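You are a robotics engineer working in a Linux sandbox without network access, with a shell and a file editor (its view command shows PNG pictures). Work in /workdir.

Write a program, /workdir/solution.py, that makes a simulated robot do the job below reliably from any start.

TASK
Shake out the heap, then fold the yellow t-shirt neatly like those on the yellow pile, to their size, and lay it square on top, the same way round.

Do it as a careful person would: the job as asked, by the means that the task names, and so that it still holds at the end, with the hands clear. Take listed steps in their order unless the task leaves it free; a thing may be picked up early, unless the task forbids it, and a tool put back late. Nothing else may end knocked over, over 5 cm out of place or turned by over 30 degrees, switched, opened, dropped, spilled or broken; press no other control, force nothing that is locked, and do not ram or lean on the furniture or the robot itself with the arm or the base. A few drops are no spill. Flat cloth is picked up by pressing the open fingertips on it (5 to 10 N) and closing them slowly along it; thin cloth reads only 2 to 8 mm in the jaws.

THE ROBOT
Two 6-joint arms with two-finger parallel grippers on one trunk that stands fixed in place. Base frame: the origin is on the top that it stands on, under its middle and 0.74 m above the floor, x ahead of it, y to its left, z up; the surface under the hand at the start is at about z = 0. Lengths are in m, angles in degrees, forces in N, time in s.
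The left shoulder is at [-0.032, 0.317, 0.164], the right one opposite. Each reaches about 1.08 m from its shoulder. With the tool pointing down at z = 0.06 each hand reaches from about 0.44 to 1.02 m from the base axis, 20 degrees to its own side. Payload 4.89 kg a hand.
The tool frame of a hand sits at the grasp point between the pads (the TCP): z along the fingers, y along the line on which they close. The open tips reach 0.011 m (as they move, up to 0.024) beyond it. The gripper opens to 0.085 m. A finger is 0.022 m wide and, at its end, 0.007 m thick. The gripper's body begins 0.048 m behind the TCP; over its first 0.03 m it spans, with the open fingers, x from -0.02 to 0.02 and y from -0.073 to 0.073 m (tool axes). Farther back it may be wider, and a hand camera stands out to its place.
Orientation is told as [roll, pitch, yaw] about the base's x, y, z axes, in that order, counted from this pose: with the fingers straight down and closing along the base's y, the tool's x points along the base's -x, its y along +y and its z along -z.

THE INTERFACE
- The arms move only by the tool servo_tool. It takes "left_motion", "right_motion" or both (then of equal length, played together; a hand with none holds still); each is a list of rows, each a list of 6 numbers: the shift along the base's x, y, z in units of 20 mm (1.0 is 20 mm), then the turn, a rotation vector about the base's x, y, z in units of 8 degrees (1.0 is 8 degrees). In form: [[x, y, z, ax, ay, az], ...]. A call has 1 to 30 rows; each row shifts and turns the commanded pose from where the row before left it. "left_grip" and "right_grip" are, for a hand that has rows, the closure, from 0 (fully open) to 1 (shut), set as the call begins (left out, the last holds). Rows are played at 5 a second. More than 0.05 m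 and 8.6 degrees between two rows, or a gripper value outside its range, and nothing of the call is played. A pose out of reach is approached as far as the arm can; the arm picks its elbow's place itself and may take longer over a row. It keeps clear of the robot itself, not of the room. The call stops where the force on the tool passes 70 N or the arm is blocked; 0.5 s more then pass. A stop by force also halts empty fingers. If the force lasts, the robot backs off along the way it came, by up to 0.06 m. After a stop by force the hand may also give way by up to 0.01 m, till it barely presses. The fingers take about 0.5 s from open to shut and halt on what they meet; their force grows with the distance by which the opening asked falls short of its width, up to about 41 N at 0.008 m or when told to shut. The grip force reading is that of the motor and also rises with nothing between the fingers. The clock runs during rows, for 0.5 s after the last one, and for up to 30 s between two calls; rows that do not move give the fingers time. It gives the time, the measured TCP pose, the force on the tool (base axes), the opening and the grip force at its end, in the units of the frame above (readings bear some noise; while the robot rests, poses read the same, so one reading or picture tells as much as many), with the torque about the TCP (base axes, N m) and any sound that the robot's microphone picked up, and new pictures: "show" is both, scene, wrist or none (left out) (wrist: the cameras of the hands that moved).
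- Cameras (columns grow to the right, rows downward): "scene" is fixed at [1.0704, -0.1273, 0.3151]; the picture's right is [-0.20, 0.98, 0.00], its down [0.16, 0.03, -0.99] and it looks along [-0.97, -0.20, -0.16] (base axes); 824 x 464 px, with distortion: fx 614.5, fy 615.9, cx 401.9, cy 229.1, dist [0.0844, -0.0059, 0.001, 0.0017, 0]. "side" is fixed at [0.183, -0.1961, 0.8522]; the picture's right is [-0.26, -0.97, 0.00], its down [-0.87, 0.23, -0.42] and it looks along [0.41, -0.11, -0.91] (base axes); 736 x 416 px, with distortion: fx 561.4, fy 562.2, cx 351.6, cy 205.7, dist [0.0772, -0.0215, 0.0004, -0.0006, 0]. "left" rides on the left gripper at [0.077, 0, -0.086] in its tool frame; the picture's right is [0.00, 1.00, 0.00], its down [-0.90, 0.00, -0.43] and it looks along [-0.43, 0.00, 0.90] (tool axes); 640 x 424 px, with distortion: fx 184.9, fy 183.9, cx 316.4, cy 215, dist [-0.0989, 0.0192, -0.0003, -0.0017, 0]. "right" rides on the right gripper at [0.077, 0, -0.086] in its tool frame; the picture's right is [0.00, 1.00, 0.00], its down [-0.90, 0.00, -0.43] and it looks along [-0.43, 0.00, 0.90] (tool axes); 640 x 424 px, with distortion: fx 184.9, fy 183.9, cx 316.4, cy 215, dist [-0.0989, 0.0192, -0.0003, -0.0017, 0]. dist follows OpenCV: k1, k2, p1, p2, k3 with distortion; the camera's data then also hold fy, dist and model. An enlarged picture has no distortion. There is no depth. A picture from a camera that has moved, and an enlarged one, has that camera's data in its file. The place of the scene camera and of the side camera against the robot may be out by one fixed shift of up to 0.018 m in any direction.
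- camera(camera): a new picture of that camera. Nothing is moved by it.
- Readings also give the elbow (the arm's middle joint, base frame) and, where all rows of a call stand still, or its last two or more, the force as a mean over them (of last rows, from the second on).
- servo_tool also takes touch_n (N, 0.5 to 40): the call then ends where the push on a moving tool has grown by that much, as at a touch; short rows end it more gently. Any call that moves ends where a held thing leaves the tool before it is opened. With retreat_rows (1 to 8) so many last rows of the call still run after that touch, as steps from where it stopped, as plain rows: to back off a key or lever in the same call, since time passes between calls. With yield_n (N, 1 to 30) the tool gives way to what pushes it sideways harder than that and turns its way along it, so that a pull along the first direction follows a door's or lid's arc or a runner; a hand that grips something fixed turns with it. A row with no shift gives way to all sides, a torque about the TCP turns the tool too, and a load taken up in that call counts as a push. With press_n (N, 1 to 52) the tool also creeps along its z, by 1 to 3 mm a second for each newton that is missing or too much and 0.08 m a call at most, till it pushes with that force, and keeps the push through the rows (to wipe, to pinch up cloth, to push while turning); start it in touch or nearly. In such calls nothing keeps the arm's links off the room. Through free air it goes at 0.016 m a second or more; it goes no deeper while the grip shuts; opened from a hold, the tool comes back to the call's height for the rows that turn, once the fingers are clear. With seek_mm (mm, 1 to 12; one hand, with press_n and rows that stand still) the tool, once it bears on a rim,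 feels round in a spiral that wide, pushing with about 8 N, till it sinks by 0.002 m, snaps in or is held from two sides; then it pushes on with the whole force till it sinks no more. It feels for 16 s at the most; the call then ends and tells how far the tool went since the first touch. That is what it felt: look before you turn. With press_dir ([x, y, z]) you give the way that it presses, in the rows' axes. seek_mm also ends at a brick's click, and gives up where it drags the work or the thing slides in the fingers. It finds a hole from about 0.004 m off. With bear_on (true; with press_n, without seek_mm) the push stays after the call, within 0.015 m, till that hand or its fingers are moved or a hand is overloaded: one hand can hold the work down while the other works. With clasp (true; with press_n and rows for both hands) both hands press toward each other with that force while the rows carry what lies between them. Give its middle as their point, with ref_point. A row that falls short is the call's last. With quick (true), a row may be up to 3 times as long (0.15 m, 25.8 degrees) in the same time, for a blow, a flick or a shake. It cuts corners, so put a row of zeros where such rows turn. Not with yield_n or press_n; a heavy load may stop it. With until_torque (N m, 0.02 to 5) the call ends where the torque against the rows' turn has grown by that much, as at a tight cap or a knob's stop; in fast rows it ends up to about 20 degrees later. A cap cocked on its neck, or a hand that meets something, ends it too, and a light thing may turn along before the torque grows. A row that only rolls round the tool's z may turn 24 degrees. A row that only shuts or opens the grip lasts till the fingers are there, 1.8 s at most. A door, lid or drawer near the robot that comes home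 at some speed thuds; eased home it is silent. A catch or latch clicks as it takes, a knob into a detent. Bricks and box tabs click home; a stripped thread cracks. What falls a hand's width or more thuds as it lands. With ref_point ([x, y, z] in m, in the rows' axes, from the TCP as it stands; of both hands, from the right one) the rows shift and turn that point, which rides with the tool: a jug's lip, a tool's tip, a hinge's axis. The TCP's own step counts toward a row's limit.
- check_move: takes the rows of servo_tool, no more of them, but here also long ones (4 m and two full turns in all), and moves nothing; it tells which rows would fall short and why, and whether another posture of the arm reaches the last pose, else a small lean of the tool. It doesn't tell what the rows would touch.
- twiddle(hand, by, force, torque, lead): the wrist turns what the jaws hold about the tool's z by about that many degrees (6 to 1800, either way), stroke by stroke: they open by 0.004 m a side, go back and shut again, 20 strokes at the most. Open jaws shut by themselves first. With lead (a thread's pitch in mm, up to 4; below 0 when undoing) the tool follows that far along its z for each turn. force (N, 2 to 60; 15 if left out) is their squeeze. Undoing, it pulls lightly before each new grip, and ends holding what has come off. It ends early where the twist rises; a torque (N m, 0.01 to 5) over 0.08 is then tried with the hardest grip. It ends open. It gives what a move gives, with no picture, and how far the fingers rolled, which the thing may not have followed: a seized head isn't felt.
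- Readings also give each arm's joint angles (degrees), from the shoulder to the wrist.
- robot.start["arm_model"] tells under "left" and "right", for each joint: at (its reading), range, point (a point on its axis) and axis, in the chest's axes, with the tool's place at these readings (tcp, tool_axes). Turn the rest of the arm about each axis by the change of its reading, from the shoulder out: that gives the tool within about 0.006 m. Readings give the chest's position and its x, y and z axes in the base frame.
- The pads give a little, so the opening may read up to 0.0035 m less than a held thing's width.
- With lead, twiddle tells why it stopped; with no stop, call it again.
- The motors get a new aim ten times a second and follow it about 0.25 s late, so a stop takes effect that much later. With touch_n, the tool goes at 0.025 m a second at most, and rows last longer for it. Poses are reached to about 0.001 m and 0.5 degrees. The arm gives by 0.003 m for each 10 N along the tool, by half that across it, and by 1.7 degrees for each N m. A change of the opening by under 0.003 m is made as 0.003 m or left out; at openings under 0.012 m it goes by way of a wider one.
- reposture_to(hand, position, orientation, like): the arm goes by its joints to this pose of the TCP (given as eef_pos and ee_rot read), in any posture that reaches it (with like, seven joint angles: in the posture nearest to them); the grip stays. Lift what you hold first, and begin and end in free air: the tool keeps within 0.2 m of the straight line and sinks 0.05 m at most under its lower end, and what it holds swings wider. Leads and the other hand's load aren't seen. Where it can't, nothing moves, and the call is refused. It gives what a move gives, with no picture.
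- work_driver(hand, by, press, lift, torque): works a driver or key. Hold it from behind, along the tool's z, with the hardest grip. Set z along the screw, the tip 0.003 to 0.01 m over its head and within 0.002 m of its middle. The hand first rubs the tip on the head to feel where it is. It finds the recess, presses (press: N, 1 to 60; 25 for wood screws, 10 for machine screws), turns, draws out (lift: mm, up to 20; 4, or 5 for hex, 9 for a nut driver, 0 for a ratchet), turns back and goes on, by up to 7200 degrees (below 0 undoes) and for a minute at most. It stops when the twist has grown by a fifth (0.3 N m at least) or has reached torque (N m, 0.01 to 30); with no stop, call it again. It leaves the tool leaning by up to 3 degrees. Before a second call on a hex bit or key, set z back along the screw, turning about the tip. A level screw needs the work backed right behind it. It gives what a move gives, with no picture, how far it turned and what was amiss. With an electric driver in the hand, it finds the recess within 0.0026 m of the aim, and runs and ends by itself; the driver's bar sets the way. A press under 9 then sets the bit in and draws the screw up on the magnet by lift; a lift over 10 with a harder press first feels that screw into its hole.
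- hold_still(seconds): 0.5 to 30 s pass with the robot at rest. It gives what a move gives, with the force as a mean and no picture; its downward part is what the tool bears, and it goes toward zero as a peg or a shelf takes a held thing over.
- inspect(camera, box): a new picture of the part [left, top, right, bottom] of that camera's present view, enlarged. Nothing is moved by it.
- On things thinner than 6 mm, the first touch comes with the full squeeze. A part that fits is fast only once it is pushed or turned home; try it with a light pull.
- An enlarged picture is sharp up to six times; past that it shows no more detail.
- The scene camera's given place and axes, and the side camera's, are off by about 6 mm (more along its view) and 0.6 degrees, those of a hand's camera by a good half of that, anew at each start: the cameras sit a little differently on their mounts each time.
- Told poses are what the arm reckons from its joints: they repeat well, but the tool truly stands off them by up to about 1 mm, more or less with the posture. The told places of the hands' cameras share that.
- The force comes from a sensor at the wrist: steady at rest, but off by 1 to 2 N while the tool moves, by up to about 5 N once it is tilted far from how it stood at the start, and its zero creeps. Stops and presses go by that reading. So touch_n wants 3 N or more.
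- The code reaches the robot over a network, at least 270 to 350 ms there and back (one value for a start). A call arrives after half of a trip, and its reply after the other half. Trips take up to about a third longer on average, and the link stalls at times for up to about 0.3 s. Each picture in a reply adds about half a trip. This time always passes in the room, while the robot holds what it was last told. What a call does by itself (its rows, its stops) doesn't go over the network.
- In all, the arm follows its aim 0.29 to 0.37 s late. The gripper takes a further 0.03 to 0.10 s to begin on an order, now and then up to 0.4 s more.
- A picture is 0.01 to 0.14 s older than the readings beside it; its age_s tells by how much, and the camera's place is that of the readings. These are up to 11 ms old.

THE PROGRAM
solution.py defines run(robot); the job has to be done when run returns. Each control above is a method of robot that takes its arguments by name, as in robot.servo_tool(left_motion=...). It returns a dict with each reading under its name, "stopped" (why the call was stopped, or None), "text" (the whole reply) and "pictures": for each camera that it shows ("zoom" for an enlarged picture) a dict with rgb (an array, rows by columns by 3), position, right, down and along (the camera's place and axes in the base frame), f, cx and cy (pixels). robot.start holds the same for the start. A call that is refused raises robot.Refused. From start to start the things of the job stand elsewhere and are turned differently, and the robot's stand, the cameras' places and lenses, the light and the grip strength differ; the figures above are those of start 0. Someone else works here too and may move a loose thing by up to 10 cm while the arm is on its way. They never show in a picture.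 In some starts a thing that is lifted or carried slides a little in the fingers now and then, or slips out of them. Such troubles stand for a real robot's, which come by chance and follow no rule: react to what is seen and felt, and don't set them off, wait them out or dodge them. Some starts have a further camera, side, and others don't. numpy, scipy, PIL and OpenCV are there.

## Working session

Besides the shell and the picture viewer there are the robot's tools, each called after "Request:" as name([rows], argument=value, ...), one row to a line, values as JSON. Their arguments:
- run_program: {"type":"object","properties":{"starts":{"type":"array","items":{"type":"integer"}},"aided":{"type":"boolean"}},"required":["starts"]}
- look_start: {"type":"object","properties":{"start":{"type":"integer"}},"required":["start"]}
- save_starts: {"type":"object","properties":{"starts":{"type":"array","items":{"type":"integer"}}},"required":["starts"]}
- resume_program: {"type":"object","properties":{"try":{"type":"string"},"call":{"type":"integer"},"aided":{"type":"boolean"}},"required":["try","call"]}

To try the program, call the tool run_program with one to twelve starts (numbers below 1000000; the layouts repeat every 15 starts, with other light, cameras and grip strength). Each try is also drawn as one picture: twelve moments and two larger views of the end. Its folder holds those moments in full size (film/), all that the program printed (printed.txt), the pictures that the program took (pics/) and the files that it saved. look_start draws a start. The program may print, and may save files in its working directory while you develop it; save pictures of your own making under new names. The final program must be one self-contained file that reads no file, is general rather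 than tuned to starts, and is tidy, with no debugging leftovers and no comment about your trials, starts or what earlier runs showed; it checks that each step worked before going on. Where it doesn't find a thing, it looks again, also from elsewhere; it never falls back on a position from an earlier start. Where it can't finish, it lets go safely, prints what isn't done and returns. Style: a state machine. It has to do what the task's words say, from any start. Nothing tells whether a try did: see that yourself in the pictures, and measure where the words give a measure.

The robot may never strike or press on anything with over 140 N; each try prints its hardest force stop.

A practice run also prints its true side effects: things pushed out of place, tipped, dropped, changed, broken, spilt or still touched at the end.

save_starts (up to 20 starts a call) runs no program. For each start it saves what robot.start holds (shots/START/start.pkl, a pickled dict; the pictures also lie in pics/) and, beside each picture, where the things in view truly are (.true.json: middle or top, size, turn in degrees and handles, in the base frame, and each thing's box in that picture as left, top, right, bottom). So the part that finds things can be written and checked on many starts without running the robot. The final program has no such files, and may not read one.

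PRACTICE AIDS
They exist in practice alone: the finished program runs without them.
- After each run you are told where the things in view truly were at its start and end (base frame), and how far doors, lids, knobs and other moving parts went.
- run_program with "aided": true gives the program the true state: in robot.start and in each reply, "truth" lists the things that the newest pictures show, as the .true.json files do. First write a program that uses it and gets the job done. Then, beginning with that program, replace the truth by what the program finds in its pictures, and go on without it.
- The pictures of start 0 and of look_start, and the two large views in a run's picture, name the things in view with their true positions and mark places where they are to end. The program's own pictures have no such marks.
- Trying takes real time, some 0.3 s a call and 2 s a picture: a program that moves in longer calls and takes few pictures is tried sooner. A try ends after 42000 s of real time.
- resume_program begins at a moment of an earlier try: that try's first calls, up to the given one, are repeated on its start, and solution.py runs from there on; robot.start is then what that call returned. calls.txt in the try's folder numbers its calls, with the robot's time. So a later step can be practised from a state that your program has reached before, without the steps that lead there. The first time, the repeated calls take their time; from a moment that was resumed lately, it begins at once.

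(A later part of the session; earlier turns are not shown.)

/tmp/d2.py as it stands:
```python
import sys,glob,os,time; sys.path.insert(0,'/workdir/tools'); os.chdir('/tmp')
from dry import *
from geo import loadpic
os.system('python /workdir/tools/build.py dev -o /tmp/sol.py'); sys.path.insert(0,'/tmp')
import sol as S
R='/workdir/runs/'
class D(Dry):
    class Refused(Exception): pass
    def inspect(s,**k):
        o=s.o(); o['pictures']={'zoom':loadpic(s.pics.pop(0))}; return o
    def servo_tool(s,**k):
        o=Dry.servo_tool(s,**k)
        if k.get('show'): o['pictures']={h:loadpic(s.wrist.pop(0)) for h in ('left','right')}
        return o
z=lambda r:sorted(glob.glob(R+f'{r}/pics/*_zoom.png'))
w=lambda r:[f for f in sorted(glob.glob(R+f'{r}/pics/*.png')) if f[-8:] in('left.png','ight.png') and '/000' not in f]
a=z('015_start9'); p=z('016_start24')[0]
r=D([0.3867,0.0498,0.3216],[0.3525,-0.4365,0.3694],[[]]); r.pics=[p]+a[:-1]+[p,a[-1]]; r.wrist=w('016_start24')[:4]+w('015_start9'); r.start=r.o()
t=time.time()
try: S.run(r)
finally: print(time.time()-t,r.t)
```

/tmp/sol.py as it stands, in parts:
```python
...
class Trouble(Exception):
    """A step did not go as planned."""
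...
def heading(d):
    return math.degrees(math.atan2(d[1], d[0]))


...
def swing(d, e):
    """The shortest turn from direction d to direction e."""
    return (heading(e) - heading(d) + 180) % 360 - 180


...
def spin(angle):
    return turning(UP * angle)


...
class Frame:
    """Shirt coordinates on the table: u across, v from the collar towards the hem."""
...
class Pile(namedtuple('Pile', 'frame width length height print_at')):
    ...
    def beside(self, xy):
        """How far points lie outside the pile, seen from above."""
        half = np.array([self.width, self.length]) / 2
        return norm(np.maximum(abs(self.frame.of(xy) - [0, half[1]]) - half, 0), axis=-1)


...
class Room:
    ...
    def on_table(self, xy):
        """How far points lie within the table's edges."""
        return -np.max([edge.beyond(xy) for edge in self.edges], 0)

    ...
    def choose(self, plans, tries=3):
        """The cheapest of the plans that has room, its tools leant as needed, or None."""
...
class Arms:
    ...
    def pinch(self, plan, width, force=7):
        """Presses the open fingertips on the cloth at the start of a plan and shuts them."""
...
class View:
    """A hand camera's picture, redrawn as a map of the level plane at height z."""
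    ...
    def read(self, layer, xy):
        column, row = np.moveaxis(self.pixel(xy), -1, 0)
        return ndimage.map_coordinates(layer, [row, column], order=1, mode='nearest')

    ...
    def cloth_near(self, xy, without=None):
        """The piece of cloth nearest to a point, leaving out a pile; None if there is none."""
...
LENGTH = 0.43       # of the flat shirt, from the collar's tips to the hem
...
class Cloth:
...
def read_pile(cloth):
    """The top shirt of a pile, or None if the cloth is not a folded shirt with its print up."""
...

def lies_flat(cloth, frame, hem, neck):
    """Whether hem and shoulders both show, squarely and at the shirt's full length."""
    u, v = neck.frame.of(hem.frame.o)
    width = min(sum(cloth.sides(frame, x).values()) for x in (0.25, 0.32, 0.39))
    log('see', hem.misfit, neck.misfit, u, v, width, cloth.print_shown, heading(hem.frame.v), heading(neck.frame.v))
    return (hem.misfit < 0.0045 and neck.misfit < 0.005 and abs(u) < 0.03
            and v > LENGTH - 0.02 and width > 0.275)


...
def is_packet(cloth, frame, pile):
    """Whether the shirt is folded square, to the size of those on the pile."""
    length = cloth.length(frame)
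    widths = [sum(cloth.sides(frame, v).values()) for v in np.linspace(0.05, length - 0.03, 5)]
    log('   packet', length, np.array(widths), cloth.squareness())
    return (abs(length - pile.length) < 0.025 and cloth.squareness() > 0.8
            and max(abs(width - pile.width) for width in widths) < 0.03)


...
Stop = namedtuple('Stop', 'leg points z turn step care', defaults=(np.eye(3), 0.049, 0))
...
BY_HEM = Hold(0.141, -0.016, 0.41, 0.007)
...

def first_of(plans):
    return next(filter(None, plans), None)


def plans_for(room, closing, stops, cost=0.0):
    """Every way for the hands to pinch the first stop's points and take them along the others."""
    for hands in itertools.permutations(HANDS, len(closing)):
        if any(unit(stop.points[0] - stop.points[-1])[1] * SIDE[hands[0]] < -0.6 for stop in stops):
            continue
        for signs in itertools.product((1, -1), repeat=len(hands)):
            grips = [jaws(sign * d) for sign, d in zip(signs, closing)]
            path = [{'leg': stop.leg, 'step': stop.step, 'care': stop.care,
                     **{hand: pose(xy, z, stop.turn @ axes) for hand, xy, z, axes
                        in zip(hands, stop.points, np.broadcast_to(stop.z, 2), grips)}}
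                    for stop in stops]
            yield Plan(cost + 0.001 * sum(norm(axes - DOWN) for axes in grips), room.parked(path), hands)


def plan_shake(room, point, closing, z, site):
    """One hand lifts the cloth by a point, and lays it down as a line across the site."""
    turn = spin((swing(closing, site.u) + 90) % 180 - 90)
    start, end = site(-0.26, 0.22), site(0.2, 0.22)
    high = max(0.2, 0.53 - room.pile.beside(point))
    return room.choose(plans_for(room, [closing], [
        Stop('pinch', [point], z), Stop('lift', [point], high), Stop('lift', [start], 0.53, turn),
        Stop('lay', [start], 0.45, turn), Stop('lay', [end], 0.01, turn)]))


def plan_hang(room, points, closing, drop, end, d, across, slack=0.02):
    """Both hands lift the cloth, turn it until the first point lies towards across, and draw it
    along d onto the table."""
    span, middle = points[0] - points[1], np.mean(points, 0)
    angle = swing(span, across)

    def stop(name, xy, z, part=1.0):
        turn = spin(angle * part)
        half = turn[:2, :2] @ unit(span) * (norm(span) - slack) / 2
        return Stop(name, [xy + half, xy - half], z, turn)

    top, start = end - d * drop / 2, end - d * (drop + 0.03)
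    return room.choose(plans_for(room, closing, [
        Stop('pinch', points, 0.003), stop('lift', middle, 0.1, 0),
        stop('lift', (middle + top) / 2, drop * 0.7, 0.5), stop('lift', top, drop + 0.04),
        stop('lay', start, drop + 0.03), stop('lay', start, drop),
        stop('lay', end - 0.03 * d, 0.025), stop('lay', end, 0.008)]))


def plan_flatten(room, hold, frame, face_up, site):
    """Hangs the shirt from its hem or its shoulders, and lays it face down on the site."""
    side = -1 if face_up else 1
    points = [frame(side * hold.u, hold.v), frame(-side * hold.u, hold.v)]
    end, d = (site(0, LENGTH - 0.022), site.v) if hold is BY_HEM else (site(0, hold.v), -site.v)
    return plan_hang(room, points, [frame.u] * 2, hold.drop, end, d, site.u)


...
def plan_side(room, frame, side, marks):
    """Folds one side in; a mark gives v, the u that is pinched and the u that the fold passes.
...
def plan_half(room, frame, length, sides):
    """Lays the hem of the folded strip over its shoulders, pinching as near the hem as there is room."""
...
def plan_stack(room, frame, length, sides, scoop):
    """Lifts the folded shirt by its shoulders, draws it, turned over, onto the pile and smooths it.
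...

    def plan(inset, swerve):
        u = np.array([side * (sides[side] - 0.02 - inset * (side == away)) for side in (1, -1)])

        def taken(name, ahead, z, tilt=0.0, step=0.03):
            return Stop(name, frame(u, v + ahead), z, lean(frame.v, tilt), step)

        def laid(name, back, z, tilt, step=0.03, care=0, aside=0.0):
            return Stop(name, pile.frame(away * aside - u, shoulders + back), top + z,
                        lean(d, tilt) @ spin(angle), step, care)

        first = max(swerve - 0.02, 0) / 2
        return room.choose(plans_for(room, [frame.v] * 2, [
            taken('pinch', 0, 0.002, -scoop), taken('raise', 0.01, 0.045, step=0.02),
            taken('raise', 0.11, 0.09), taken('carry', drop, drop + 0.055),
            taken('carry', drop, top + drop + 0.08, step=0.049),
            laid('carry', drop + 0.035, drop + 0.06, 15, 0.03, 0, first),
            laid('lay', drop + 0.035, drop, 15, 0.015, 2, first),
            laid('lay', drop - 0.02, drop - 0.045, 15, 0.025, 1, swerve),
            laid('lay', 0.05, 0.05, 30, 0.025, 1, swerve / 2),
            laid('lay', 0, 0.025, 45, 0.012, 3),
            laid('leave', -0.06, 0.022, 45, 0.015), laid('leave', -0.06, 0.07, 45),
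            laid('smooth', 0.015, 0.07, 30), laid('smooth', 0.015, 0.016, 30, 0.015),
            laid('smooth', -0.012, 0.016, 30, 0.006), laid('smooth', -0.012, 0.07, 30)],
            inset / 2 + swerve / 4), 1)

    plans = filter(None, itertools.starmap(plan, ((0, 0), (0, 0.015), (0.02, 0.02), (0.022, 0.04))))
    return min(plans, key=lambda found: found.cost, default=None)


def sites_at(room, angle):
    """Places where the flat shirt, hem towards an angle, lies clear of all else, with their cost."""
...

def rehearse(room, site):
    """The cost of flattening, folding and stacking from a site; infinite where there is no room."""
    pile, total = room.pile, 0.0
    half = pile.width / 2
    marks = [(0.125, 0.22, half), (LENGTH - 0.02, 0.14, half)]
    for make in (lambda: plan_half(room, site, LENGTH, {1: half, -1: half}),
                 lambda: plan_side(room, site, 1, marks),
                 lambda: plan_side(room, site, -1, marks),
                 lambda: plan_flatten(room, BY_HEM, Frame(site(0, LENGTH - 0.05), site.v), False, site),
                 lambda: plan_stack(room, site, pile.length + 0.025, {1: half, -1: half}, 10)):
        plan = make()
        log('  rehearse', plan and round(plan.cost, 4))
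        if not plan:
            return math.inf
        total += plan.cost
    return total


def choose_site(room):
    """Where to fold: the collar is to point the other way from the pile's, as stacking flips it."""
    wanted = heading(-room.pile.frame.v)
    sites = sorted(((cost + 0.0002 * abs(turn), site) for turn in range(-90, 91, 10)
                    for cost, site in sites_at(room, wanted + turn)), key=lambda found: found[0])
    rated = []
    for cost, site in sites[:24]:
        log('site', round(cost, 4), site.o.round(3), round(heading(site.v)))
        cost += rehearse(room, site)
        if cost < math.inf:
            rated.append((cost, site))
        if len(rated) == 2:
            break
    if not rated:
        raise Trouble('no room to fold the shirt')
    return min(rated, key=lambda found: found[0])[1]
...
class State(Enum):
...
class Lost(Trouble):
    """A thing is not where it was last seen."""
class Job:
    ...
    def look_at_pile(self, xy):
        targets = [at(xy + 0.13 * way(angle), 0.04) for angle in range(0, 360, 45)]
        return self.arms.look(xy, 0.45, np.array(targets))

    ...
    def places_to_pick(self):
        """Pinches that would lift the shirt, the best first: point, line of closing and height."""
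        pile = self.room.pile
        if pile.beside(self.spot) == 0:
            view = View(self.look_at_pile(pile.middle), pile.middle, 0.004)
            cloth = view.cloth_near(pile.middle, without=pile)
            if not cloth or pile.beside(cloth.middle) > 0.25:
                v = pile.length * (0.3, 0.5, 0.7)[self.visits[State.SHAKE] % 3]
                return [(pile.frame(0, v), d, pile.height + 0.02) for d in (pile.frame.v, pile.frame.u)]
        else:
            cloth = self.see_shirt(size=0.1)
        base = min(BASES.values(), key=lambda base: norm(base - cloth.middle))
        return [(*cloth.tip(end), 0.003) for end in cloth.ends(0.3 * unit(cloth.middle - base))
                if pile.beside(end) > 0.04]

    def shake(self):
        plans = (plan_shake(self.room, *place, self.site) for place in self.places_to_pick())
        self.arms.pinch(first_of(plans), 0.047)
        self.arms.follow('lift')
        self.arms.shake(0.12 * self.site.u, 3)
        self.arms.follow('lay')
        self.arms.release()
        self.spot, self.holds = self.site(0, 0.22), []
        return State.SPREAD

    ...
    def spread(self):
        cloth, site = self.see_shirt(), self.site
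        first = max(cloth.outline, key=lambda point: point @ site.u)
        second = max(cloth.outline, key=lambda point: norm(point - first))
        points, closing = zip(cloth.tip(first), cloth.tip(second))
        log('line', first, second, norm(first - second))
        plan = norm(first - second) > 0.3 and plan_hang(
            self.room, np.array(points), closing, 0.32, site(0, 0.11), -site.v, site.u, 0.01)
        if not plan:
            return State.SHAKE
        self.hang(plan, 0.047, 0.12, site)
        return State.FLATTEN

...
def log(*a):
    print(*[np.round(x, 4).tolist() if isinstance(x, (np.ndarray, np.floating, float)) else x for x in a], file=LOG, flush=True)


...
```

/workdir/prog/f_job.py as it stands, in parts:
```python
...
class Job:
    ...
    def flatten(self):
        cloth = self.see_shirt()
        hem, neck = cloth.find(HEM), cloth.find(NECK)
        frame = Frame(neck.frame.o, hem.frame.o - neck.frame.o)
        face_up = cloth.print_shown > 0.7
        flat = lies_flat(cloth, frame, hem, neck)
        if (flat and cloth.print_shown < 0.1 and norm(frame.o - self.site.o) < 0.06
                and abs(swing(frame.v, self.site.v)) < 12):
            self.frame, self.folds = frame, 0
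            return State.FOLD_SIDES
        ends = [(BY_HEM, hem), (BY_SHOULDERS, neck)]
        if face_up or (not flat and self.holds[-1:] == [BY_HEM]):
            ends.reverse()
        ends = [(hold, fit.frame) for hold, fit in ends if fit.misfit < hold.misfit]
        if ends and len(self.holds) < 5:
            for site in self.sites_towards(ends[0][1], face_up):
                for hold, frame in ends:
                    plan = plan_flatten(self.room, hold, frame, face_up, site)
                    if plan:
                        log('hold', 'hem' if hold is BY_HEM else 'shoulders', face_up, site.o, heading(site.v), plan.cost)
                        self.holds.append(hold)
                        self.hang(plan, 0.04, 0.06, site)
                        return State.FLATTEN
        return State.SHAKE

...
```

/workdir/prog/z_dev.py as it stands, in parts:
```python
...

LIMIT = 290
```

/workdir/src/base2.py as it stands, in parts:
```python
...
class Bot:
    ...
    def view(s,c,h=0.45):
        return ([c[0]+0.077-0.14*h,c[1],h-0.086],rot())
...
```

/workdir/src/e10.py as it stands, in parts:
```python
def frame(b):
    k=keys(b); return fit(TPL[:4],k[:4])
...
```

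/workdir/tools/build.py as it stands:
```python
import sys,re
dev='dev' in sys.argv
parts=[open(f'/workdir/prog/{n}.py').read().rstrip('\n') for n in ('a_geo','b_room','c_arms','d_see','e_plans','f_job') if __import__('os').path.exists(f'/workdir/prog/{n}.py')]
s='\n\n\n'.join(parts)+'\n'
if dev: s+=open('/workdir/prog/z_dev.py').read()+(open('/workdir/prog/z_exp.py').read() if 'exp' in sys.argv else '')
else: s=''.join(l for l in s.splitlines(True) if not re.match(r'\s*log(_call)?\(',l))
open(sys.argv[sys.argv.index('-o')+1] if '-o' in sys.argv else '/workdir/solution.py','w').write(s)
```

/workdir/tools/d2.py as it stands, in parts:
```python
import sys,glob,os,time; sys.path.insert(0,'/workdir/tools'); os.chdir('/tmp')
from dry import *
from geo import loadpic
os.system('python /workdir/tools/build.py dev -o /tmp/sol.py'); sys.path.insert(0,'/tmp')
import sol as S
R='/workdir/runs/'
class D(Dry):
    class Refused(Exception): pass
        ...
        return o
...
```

```bash
cd /workdir; python - <<'E'
def sub(f,a,b,n=1):
    s=open(f).read(); assert s.count(a)>=1,(f,a); open(f,'w').write(s.replace(a,b) if n==0 else s.replace(a,b,n))
B='prog/b_room.py';C='prog/c_arms.py';D='prog/d_see.py';E_='prog/e_plans.py';F='prog/f_job.py'
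sub(E_,'''def plans_for(''','''def cheapest(plans, enough):
    """The first plan that is cheap enough, else the cheapest, else None."""
    found = []
    for plan in filter(None, plans):
        found.append(plan)
        if plan.cost < enough:
            break
    return min(found, key=lambda plan: plan.cost, default=None)


def plans_for(''')
s=open(E_).read(); a=s.index('def first_of'); b=s.index('def cheapest'); open(E_,'w').write(s[:a]+s[b:])
s=open(E_).read(); a=s.index('def plan_shake'); b=s.index('def plan_hang')
s=s[:a]+'''def plan_shake(room, point, closing, z, site):
    """One hand lifts the cloth by a point, and lays it down as a line across the site."""
    turn = spin((swing(closing, site.u) + 90) % 180 - 90)
    high = max(0.2, 0.53 - room.pile.beside(point))

    def plan(side):
        start, end = site(-0.26 * side, 0.22), site(0.2 * side, 0.22)
        return room.choose(plans_for(room, [closing], [
            Stop('pinch', [point], z), Stop('lift', [point], high), Stop('lift', [start], 0.53, turn),
            Stop('shake', [site(-0.32 * side, 0.22)], 0.53, turn),
            Stop('lay', [start], 0.45, turn), Stop('lay', [end], 0.01, turn)], 0.01 * (side < 0)))

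    return cheapest(map(plan, (1, -1)), 0.015)


'''+s[b:]
open(E_,'w').write(s)
sub(E_,"stop('lay', start, drop + 0.03), stop('lay', start, drop),","stop('lay', start, drop + 0.03)._replace(step=0.03), stop('lay', start, drop),")
sub(E_,"    def plan(inset, swerve):","    def plan(inset, swerve, sweep):")
sub(E_,"laid('leave', -0.06, 0.022, 45, 0.015), laid('leave', -0.06, 0.07, 45),","laid('leave', -sweep, 0.022, 45, 0.015), laid('leave', -sweep, 0.07, 45),")
sub(E_,"""            inset / 2 + swerve / 4), 1)

    plans = filter(None, itertools.starmap(plan, ((0, 0), (0, 0.015), (0.02, 0.02), (0.022, 0.04))))
    return min(plans, key=lambda found: found.cost, default=None)
""","""            inset / 2 + swerve / 4 + 0.06 - sweep), 1)

    return cheapest(itertools.starmap(plan, ((0, 0, 0.06), (0, 0.015, 0.06), (0.02, 0.02, 0.06),
                                             (0.022, 0.04, 0.06), (0, 0, 0.04))), 0.015)
""")
s=open(E_).read(); a=s.index('def rehearse')
s=s[:a]+'''def rehearse(room, site):
    """Plans for each step of the job on a site, one after the other."""
    half = room.pile.width / 2
    marks = [(0.125, 0.22, half), (LENGTH - 0.02, 0.14, half)]
    yield plan_half(room, site, LENGTH, {1: half, -1: half})
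    yield plan_spread(room, site(np.array([0.23, -0.23]), 0.22), [-site.u, site.u], site)
    yield plan_flatten(room, BY_HEM, Frame(site(0, LENGTH - 0.05), site.v), False, site)
    yield plan_side(room, site, 1, marks)
    yield plan_side(room, site, -1, marks)
    yield plan_stack(room, site, room.pile.length + 0.025, {1: half, -1: half}, 10)


def choose_site(room):
    """Where to fold: the collar is to point the other way from the pile's, as stacking flips it."""
    wanted = heading(-room.pile.frame.v)
    sites = sorted(((cost + 0.0002 * abs(turn), site) for turn in range(-90, 91, 10)
                    for cost, site in sites_at(room, wanted + turn)), key=lambda found: found[0])
    least, best = math.inf, None
    for n, (cost, site) in enumerate(sites[:24]):
        if least < 0.04 + 0.02 * n:
            break
        log('site', round(cost, 4), site.o.round(3), round(heading(site.v)))
        for plan in rehearse(room, site):
            log('  rehearse', plan and round(plan.cost, 4))
            cost += plan.cost if plan else math.inf
            if cost >= least:
                break
        else:
            least, best = cost, site
    if not best:
        raise Trouble('no room to fold the shirt')
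    return best
'''
s=s.replace('''def plan_flatten(''','''def plan_spread(room, points, closing, site):
    """Hangs the cloth from two points, and lays it open towards the site's collar."""
    return plan_hang(room, points, closing, 0.32, site(0, 0.11), -site.v, site.u, 0.01)


def plan_flatten(''')
open(E_,'w').write(s)
sub(F,"""        plan = norm(first - second) > 0.3 and plan_hang(
            self.room, np.array(points), closing, 0.32, site(0, 0.11), -site.v, site.u, 0.01)
""","""        plan = norm(first - second) > 0.3 and plan_spread(self.room, np.array(points), closing, site)
""")
sub(F,"self.arms.pinch(first_of(plans), 0.047)","self.arms.pinch(cheapest(plans, math.inf), 0.047)")
sub(F,"""            view = View(self.look_at_pile(pile.middle), pile.middle, 0.004)
            cloth = view.cloth_near(pile.middle, without=pile)
            if not cloth or pile.beside(cloth.middle) > 0.25:
                v = pile.length * (0.3, 0.5, 0.7)[self.visits[State.SHAKE] % 3]
""","""            picture = self.look_at_pile(pile.middle)
            cloth = View(picture, pile.middle, 0.004).cloth_near(pile.middle, without=pile)
            if not cloth or pile.beside(cloth.middle) > 0.25:
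                if is_bare(View(picture, pile.middle, pile.height, 0.3).cloth_near(pile.middle), pile):
                    raise Lost('the shirt is not on the pile')
                v = pile.length * (0.25, 0.5, 0.75)[self.visits[State.SHAKE] % 3]
""")
sub(F,"if pile.beside(end) > 0.04]","if pile.beside(end) > 0.04 and self.room.on_table(end) > 0.01]")
sub(D,'''def lies_flat(''','''def is_bare(cloth, pile):
    """Whether the pile looks as it did before the shirt was laid on it."""
    now = read_pile(cloth)
    return bool(now) and max(abs(now.width - pile.width), abs(now.length - pile.length),
                             abs(now.print_at - pile.print_at)) < 0.005


def lies_flat(''')
sub(D,"return (abs(length - pile.length) < 0.025 and","return (0 < length - pile.length < 0.048 and")
E
python tools/build.py dev -o /tmp/sol.py; (python /tmp/k1.py 0 7 > /tmp/o1.txt 2>&1 & python /tmp/k1.py 2 9 1 5 6 13 14 > /tmp/o2.txt 2>&1; wait); cat /tmp/o1.txt /tmp/o2.txt | sed 's/     rehearse//g'
```

```text
layout 0
   site 0.0257 [ 0.6   -0.106] -138 None
   site 0.027 [ 0.612 -0.126] -148 None
   site 0.0276 [ 0.599 -0.129] -158 0.0666 0.0049 0.0128 0.0121 0.0305 0.0508
   site 0.0285 [ 0.582 -0.091] -128 None
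   site 0.0312 [ 0.64  -0.195] -168 0.0591 0.0049 0.0142 0.0012 0.0397 0.0516
   site 0.032 [ 0.541 -0.07 ] -118 None
   site 0.033 [ 0.552 -0.166] -148 None
   site 0.0333 [ 0.58  -0.155] -168 0.0954 0.0028 0.0185 0.0036 0.0126 0.0513
   site 0.0337 [ 0.599 -0.199] -158 None
  -> [ 0.64  -0.195] -168 24.4s

layout 7
   site 0.0196 [0.145 0.091] -3 0.0054 0.0034 0.0001 0.0001 0.0001 0.0862
   site 0.0222 [0.145 0.021] -3 0.0051 0.003 0.0001 0.0001 0.0001 0.0649
   site 0.0232 [0.135 0.161] -3 0.005 0.0028 0.0001 0.0001 0.012 None
  -> [0.145 0.021] -3 15.9s

layout 2
   site 0.0131 [0.226 0.015] 4 0.0056 0.0036 0.0002 0.0002 0.0002 0.0407
   site 0.0139 [0.216 0.102] -6 0.004 0.0022 0.0003 0.0003 0.0003 0.0407
  -> [0.216 0.102] -6 10.1s

layout 9
   site 0.016 [0.215 0.071] -3 0.0047 0.003 0.0001 0.0001 0.0001 0.0165
  -> [0.215 0.071] -3 3.1s

layout 1
   site 0.0143 [0.245 0.006] 1 0.0088 0.0029 0.0 0.0 0.0 0.0217
  -> [0.245 0.006] 1 2.9s

layout 5
   site 0.0154 [0.225 0.079] 3 0.0052 0.003 0.0001 0.0001 0.0001 0.017
  -> [0.225 0.079] 3 3.6s

layout 6
   site 0.0173 [0.226 0.065] 4 0.0056 0.003 0.0002 0.0002 0.0002 0.0337
   site 0.0187 [0.211 0.008] 14 0.004 0.009 0.0007 0.0007 0.0007 0.0337
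  -> [0.226 0.065] 4 7.1s

layout 13
   site 0.0205 [0.216 0.045] 4 0.005 0.003 0.0002 0.0002 0.0002 0.0149
  -> [0.216 0.045] 4 1.3s

layout 14
   site 0.0164 [0.225 0.104] -1 0.0087 0.0029 0.0 0.0 0.0 0.0112
  -> [0.225 0.104] -1 1.3s
```

```bash
cd /workdir; timeout 300 python /tmp/d2.py 2>&1 | tail -8; grep -v "^#\|collar\|rehearse" /tmp/log.txt | cut -c1-160 | head -50; sed -i 's/^LIMIT = 290/LIMIT = 260/' prog/z_dev.py; python tools/build.py dev
```

```text
           ~~~~~~~~~~~~~~~~~~^^^^^^^^^^^^^^^^^^^^^^^
  File "/tmp/sol.py", line 1461, in inspect
    return self.told(self.robot.inspect(**k))
                     ~~~~~~~~~~~~~~~~~~^^^^^
  File "/tmp/d2.py", line 10, in inspect
    o=s.o(); o['pictures']={'zoom':loadpic(s.pics.pop(0))}; return o
                                           ~~~~~~~~~~^^^
IndexError: pop from empty list
== SURVEY 0
   floor 90.0 0 1 0.5749
edges [(0, 0.728, True), (90, 0.536, False), (180, 0.04, False), (-90, 0.944, True)]
pile [0.1283, -0.1926] 177.1376 0.1817 0.2203 0.0273
site 0.016 [0.225, 0.051] -3
chosen [0.2253, 0.0507] -2.8624
== SHAKE 7.8
== SPREAD 27.7
line [0.457, -0.1082] [0.487, 0.3438] 0.453
== FLATTEN 51.5
see 0.0015 0.0103 -0.0795 0.2892 0.0 0.1433 -2.1214 -6.9591
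hold hem False [0.2253, 0.0507] -2.8624 0.0001
== FLATTEN 74.7
see 0.0023 0.0039 0.0054 0.3829 0.0 1.005 179.3953 -179.062
hold shoulders True [0.2253, 0.0507] -2.8624 0.0029
== FLATTEN 97.9
see 0.0022 0.0015 0.0194 0.3944 0.188 0.0 2.4169 15.7747
hold hem False [0.2253, 0.0507] -2.8624 0.0192
== FLATTEN 121.9
see 0.0021 0.0013 0.0043 0.4223 0.302 0.0 0.9539 4.0939
== FOLD_SIDES 125.0
   sides 0.4227 [(0.14, 0.152), (0.225, 0.196), (0.219, 0.195), (0.155, 0.16), (0.146, 0.159), (0.148, 0.154)]
   marks 1 [[0.1237, 0.219, 0.1018], [0.4027, 0.138, 0.1088]]
== FOLD_SIDES 135.8
   sides 0.4267 [(0.094, 0.141), (0.097, 0.191), (0.1, 0.19), (0.104, 0.153), (0.109, 0.151), (0.103, 0.143)]
   marks -1 [[0.1107, 0.18, 0.0897], [0.4067, 0.128, 0.0907]]
== FOLD_SIDES 152.7
   sides 0.429 [(0.096, 0.093), (0.099, 0.096), (0.1, 0.097), (0.102, 0.099), (0.102, 0.102), (0.094, 0.104)]
== FOLD_HALF 155.8
!! TROUBLE Trouble('no room for the arms')
== FOLD_SIDES 155.8
== FLATTEN 157.9
!! TROUBLE Lost('the shirt is not in sight')
== SURVEY 159.4
edges [(0, 0.728, True), (90, 0.536, False), (180, 0.04, False), (-90, 0.944, True)]
== SHAKE 163.6
== SPREAD 196.6
```

```bash
cd /workdir; python - <<'E'
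def sub(f,a,b,n=1):
    s=open(f).read(); assert s.count(a)>=1,(f,a); open(f,'w').write(s.replace(a,b) if n==0 else s.replace(a,b,n))
E_='prog/e_plans.py';F='prog/f_job.py'
s=open(E_).read(); a=s.index('def rehearse'); b=s.index('def choose_site')
s=s[:a]+'''def rehearse_folds(room, frame):
    """Plans for folding a shirt that lies flat in a frame, one after the other."""
    half = room.pile.width / 2
    yield plan_half(room, frame, LENGTH, {1: half, -1: half})
    for side in (1, -1):
        yield plan_side(room, frame, side, [(0.125, 0.22, half), (LENGTH - 0.02, 0.14, half)])


def rehearse(room, site):
    """Plans for each step of the job on a site, one after the other."""
    half = room.pile.width / 2
    yield from rehearse_folds(room, site)
    yield plan_spread(room, site(np.array([0.23, -0.23]), 0.22), [-site.u, site.u], site)
    yield plan_flatten(room, BY_HEM, Frame(site(0, LENGTH - 0.05), site.v), False, site)
    yield plan_stack(room, site, room.pile.length + 0.025, {1: half, -1: half}, 10)


'''+s[b:]
open(E_,'w').write(s)
sub(F,"and abs(swing(frame.v, self.site.v)) < 12):","and abs(swing(frame.v, self.site.v)) < 12 and all(rehearse_folds(self.room, frame))):")
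E
python tools/build.py dev; python -c "import ast;ast.parse(open('solution.py').read())"; python -m pyflakes solution.py 2>/dev/null; timeout 300 python /tmp/d2.py 2>&1 | tail -1; grep -v "^#\|collar\|rehearse" /tmp/log.txt | cut -c1-160 | sed -n 18,26p; python /tmp/k1.py 9
```

```text
IndexError: pop from empty list
hold hem False [0.2253, 0.0507] -2.8624 0.0192
== FLATTEN 121.9
see 0.0021 0.0013 0.0043 0.4223 0.302 0.0 0.9539 4.0939
hold hem False [0.2253, 0.0507] -2.8624 0.0191
== FLATTEN 146.1
see 0.0072 0.0043 0.1007 0.1679 0.177 0.0 -90.3013 2.3052
hold shoulders False [0.2253, 0.0507] -2.8624 0.003
== FLATTEN 169.3
see 0.0079 0.0072 -0.1006 0.1676 0.183 0.0 95.479 2.7062

layout 9
   site 0.016 [0.215 0.071] -3     rehearse 0.0047     rehearse 0.0001     rehearse 0.0001     rehearse 0.003     rehearse 0.0001     rehearse 0.0165
  -> [0.215 0.071] -3 3.2s
```

Request:
run_program(starts=[165,166,167,168,169,170,171,172,174,176,178,179], aided=true)

```text
start 165: the program ran to its end; ended at 200 s after 22 calls; force stops 0; side effects: none; picture: runs/024_start165/film.png
truly, at the start (base frame, m): yellow t-shirt middle [0.493, -0.418, 0.032], its own corners (two of the hem, then the upper outer ends) [[0.456, -0.348, 0.002], [0.493, -0.41, 0.001], [0.424, -0.504, 0.001], [0.54, -0.336, 0.001]], the middle of its top edge [0.507, -0.504, 0.005], 21% lying open; folded yellow t-shirt middle [0.188, 0.1, 0.031], turned 132.0 degrees; folded yellow t-shirt middle [0.181, 0.093, 0.01], turned 129.0 degrees
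truly, at the end (base frame, m): yellow t-shirt middle [0.493, -0.418, 0.032], its own corners (two of the hem, then the upper outer ends) [[0.456, -0.348, 0.002], [0.493, -0.41, 0.001], [0.424, -0.504, 0.001], [0.54, -0.336, 0.001]], the middle of its top edge [0.507, -0.504, 0.005], 21% lying open; folded yellow t-shirt middle [0.188, 0.1, 0.031], turned 132.0 degrees; folded yellow t-shirt middle [0.181, 0.093, 0.01], turned 129.0 degrees
SURVEY: no room to fold the shirt
SURVEY: no room to fold the shirt
SURVEY: no room to fold the shirt
SURVEY: no room to fold the shirt
SURVEY: no room to fold the shirt
Not done: the shirt is not folded neatly on the pile (stuck at SURVEY).

start 166: the program ran to its end; ended at 263 s after 92 calls; force stops 0; side effects: none; picture: runs/024_start166/film.png
truly, at the start (base frame, m): yellow t-shirt middle [0.282, 0.352, 0.032], its own corners (two of the hem, then the upper outer ends) [[0.301, 0.275, 0.001], [0.28, 0.345, 0.001], [0.37, 0.419, 0.001], [0.217, 0.284, 0.001]], the middle of its top edge [0.289, 0.439, 0.005], 21% lying open
truly, at the end (base frame, m): yellow t-shirt middle [0.454, 0.065, 0.012], its own corners (two of the hem, then the upper outer ends) [[0.469, -0.219, 0.006], [0.547, 0.007, 0.001], [0.442, 0.153, 0.001], [0.494, 0.081, 0.004]], the middle of its top edge [0.403, 0.182, 0.001], 41% lying open; folded yellow t-shirt middle [0.158, -0.226, 0.031], turned -110.0 degrees
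time cap

start 167: the program ran to its end; ended at 249 s after 88 calls; force stops 3, the hardest at 70 N; side effects: tee pile was pushed out of place; picture: runs/024_start167/film.png
truly, at the start (base frame, m): yellow t-shirt middle [0.26, 0.381, 0.032], its own corners (two of the hem, then the upper outer ends) [[0.277, 0.303, 0.001], [0.258, 0.373, 0.001], [0.351, 0.444, 0.001], [0.192, 0.315, 0.001]], the middle of its top edge [0.271, 0.467, 0.005], 21% lying open
truly, at the end (base frame, m): yellow t-shirt middle [0.213, -0.276, 0.04], its own corners (two of the hem, then the upper outer ends) [[0.233, -0.28, 0.007], [0.293, -0.3, 0.013], [0.22, -0.27, 0.062], [0.216, -0.188, 0.048]], the middle of its top edge [0.309, -0.275, 0.032], 25% lying open; folded yellow t-shirt middle [0.224, -0.182, 0.031], turned -81.0 degrees; folded yellow t-shirt middle [0.222, -0.187, 0.01], turned -93.0 degrees
SHAKE: stopped in row 1 (left hand): the held thing left the tool; the commanded pose is now the measured one
SHAKE: stopped in row 10 (left hand): the force on the tool passed its limit at 70 N (the readings are from after the stop); the commanded pose is now the measured one
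SHAKE: the left arm fell short
SHAKE: the left arm fell short
SHAKE: stopped in row 10 (left hand): the force on the tool passed its limit at 70 N (the readings are from after the stop); the commanded pose is now the measured one
SHAKE: stopped in row 10 (left hand): the force on the tool passed its limit at 70 N (the readings are from after the stop); the commanded pose is now the measured one
SHAKE: the left arm fell short
Not done: the shirt is not folded neatly on the pile (stuck at SHAKE).

start 168: the program ran to its end; ended at 261 s after 91 calls; force stops 0; side effects: none; picture: runs/024_start168/film.png
truly, at the start (base frame, m): yellow t-shirt middle [0.276, 0.382, 0.032], its own corners (two of the hem, then the upper outer ends) [[0.272, 0.303, 0.001], [0.272, 0.376, 0.001], [0.38, 0.42, 0.001], [0.193, 0.336, 0.001]], the middle of its top edge [0.308, 0.463, 0.005], 21% lying open
truly, at the end (base frame, m): yellow t-shirt middle [0.461, 0.066, 0.013], its own corners (two of the hem, then the upper outer ends) [[0.406, 0.076, 0.018], [0.458, -0.201, 0.005], [0.469, 0.12, 0.013], [0.438, 0.288, 0.014]], the middle of its top edge [0.509, 0.183, 0.002], 47% lying open; folded yellow t-shirt middle [0.145, -0.172, 0.01], turned -90.0 degrees; folded yellow t-shirt middle [0.135, -0.177, 0.031], turned -88.0 degrees
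time cap

start 169: the program ran to its end; ended at 212 s after 74 calls; force stops 0; side effects: none; picture: runs/024_start169/film.png
truly, at the start (base frame, m): yellow t-shirt middle [0.269, 0.396, 0.032], its own corners (two of the hem, then the upper outer ends) [[0.261, 0.317, 0.001], [0.265, 0.39, 0.001], [0.375, 0.429, 0.001], [0.184, 0.355, 0.001]], the middle of its top edge [0.305, 0.476, 0.005], 21% lying open; light switch rocker middle [0.736, 0.7, 0.453], turned to 7.0 degrees (shut -7.0, open 7.0); folded yellow t-shirt middle [0.158, -0.193, 0.031], turned -91.0 degrees
truly, at the end (base frame, m): yellow t-shirt middle [0.143, -0.191, 0.058], its own corners (two of the hem, then the upper outer ends) [[0.245, -0.154, 0.05], [0.23, -0.221, 0.054], [0.169, -0.157, 0.06], [0.168, -0.192, 0.057]], the middle of its top edge [0.236, -0.183, 0.048], 25% lying open; folded yellow t-shirt middle [0.158, -0.193, 0.031], turned -91.0 degrees; folded yellow t-shirt middle [0.168, -0.191, 0.01], turned -94.0 degrees
truly, parts that move: light switch rocker turns from -7 (shut) to 7 (open) degrees: 7 at the start, 7 to 7 on the way, 7 at the end
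The shirt is folded and lies on the pile.

start 170: the program ran to its end; ended at 179 s after 63 calls; force stops 0; side effects: none; picture: runs/024_start170/film.png
truly, at the start (base frame, m): yellow t-shirt middle [0.409, 0.423, 0.032], its own corners (two of the hem, then the upper outer ends) [[0.413, 0.344, 0.001], [0.405, 0.416, 0.001], [0.507, 0.473, 0.001], [0.332, 0.368, 0.001]], the middle of its top edge [0.431, 0.507, 0.005], 21% lying open; light switch rocker middle [0.736, 0.7, 0.453], turned to 7.0 degrees (shut -7.0, open 7.0)
truly, at the end (base frame, m): yellow t-shirt middle [0.109, -0.183, 0.057], its own corners (two of the hem, then the upper outer ends) [[0.215, -0.168, 0.058], [0.199, -0.23, 0.051], [0.128, -0.177, 0.064], [0.126, -0.151, 0.054]], the middle of its top edge [0.212, -0.181, 0.056], 25% lying open; folded yellow t-shirt middle [0.121, -0.191, 0.031], turned -97.0 degrees; folded yellow t-shirt middle [0.131, -0.195, 0.01], turned -100.0 degrees
truly, parts that move: light switch rocker turns from -7 (shut) to 7 (open) degrees: 7 at the start, 7 to 7 on the way, 7 at the end
The shirt is folded and lies on the pile.

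start 171: the program ran to its end; ended at 263 s after 93 calls; force stops 0; side effects: tee is still touched; picture: runs/024_start171/film.png
truly, at the start (base frame, m): yellow t-shirt middle [0.268, 0.384, 0.032], its own corners (two of the hem, then the upper outer ends) [[0.246, 0.308, 0.001], [0.263, 0.379, 0.001], [0.378, 0.398, 0.001], [0.177, 0.357, 0.001]], the middle of its top edge [0.318, 0.456, 0.005], 20% lying open
truly, at the end (base frame, m): yellow t-shirt middle [0.457, 0.132, 0.013], its own corners (two of the hem, then the upper outer ends) [[0.498, 0.347, 0.003], [0.542, 0.204, 0.025], [0.453, -0.109, 0.019], [0.394, 0.291, 0.001]], the middle of its top edge [0.363, 0.083, 0.002], 44% lying open; folded yellow t-shirt middle [0.155, -0.176, 0.01], turned -79.0 degrees; folded yellow t-shirt middle [0.145, -0.188, 0.031], turned -76.0 degrees
time cap

start 172: the program ran to its end; ended at 261 s after 91 calls; force stops 0; side effects: tee is still touched; picture: runs/024_start172/film.png
truly, at the start (base frame, m): yellow t-shirt middle [0.292, 0.421, 0.032], its own corners (two of the hem, then the upper outer ends) [[0.296, 0.342, 0.001], [0.288, 0.414, 0.001], [0.39, 0.471, 0.001], [0.215, 0.366, 0.001]], the middle of its top edge [0.314, 0.505, 0.005], 21% lying open
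truly, at the end (base frame, m): yellow t-shirt middle [0.496, -0.036, 0.01], its own corners (two of the hem, then the upper outer ends) [[0.485, -0.164, 0.011], [0.446, -0.163, 0.023], [0.324, -0.046, 0.01], [0.486, 0.109, 0.01]], the middle of its top edge [0.483, 0.123, 0.004], 47% lying open
STACK: the left arm fell short
time cap

start 174: the program ran to its end; ended at 175 s after 64 calls; force stops 0; side effects: none; picture: runs/024_start174/film.png
truly, at the start (base frame, m): yellow t-shirt middle [0.374, 0.414, 0.032], its own corners (two of the hem, then the upper outer ends) [[0.399, 0.339, 0.001], [0.373, 0.407, 0.001], [0.457, 0.488, 0.001], [0.314, 0.341, 0.001]], the middle of its top edge [0.374, 0.502, 0.005], 21% lying open
truly, at the end (base frame, m): yellow t-shirt middle [0.117, -0.196, 0.056], its own corners (two of the hem, then the upper outer ends) [[0.217, -0.154, 0.052], [0.22, -0.216, 0.052], [0.117, -0.231, 0.053], [0.127, -0.143, 0.05]], the middle of its top edge [0.223, -0.19, 0.049], 26% lying open; folded yellow t-shirt middle [0.131, -0.193, 0.031], turned -93.0 degrees; folded yellow t-shirt middle [0.141, -0.193, 0.01], turned -96.0 degrees
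The shirt is folded and lies on the pile.

start 176: the program ran to its end; ended at 262 s after 89 calls; force stops 0; side effects: tee is still touched; picture: runs/024_start176/film.png
truly, at the start (base frame, m): yellow t-shirt middle [0.379, 0.36, 0.032], its own corners (two of the hem, then the upper outer ends) [[0.352, 0.286, 0.001], [0.373, 0.356, 0.001], [0.489, 0.367, 0.001], [0.286, 0.34, 0.001]], the middle of its top edge [0.433, 0.429, 0.005], 21% lying open; light switch rocker middle [0.736, 0.7, 0.453], turned to 7.0 degrees (shut -7.0, open 7.0)
truly, at the end (base frame, m): yellow t-shirt middle [0.417, 0.063, 0.005], its own corners (two of the hem, then the upper outer ends) [[0.37, -0.173, 0.012], [0.484, 0.017, 0.009], [0.303, 0.305, 0.018], [0.634, -0.019, 0.002]], the middle of its top edge [0.517, 0.208, 0.002], 70% lying open; folded yellow t-shirt middle [0.155, -0.176, 0.01], turned -86.0 degrees; folded yellow t-shirt middle [0.143, -0.185, 0.031], turned -84.0 degrees
truly, parts that move: light switch rocker turns from -7 (shut) to 7 (open) degrees: 7 at the start, 7 to 7 on the way, 7 at the end
STACK: the left arm fell short
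time cap

start 178: the program ran to its end; ended at 262 s after 90 calls; force stops 0; side effects: none; picture: runs/024_start178/film.png
truly, at the start (base frame, m): yellow t-shirt middle [0.39, 0.416, 0.032], its own corners (two of the hem, then the upper outer ends) [[0.405, 0.338, 0.001], [0.388, 0.409, 0.001], [0.482, 0.477, 0.001], [0.321, 0.351, 0.001]], the middle of its top edge [0.402, 0.502, 0.005], 20% lying open
truly, at the end (base frame, m): yellow t-shirt middle [0.422, 0.026, 0.007], its own corners (two of the hem, then the upper outer ends) [[0.51, -0.01, 0.007], [0.321, -0.153, 0.02], [0.625, -0.066, 0.008], [0.34, 0.248, 0.009]], the middle of its top edge [0.515, 0.17, 0.002], 60% lying open; folded yellow t-shirt middle [0.155, -0.188, 0.01], turned -108.0 degrees; folded yellow t-shirt middle [0.146, -0.188, 0.031], turned -106.0 degrees
time cap

start 179: the program ran to its end; ended at 217 s after 74 calls; force stops 0; side effects: none; picture: runs/024_start179/film.png
truly, at the start (base frame, m): yellow t-shirt middle [0.323, 0.371, 0.032], its own corners (two of the hem, then the upper outer ends) [[0.317, 0.292, 0.001], [0.319, 0.365, 0.001], [0.428, 0.407, 0.001], [0.239, 0.327, 0.001]], the middle of its top edge [0.357, 0.451, 0.005], 21% lying open
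truly, at the end (base frame, m): yellow t-shirt middle [0.126, -0.184, 0.058], its own corners (two of the hem, then the upper outer ends) [[0.147, -0.267, 0.043], [0.211, -0.229, 0.043], [0.162, -0.145, 0.055], [0.141, -0.073, 0.02]], the middle of its top edge [0.249, -0.17, 0.043], 29% lying open; folded yellow t-shirt middle [0.137, -0.176, 0.031], turned -91.0 degrees; folded yellow t-shirt middle [0.147, -0.173, 0.01], turned -93.0 degrees
The shirt is folded and lies on the pile.
```

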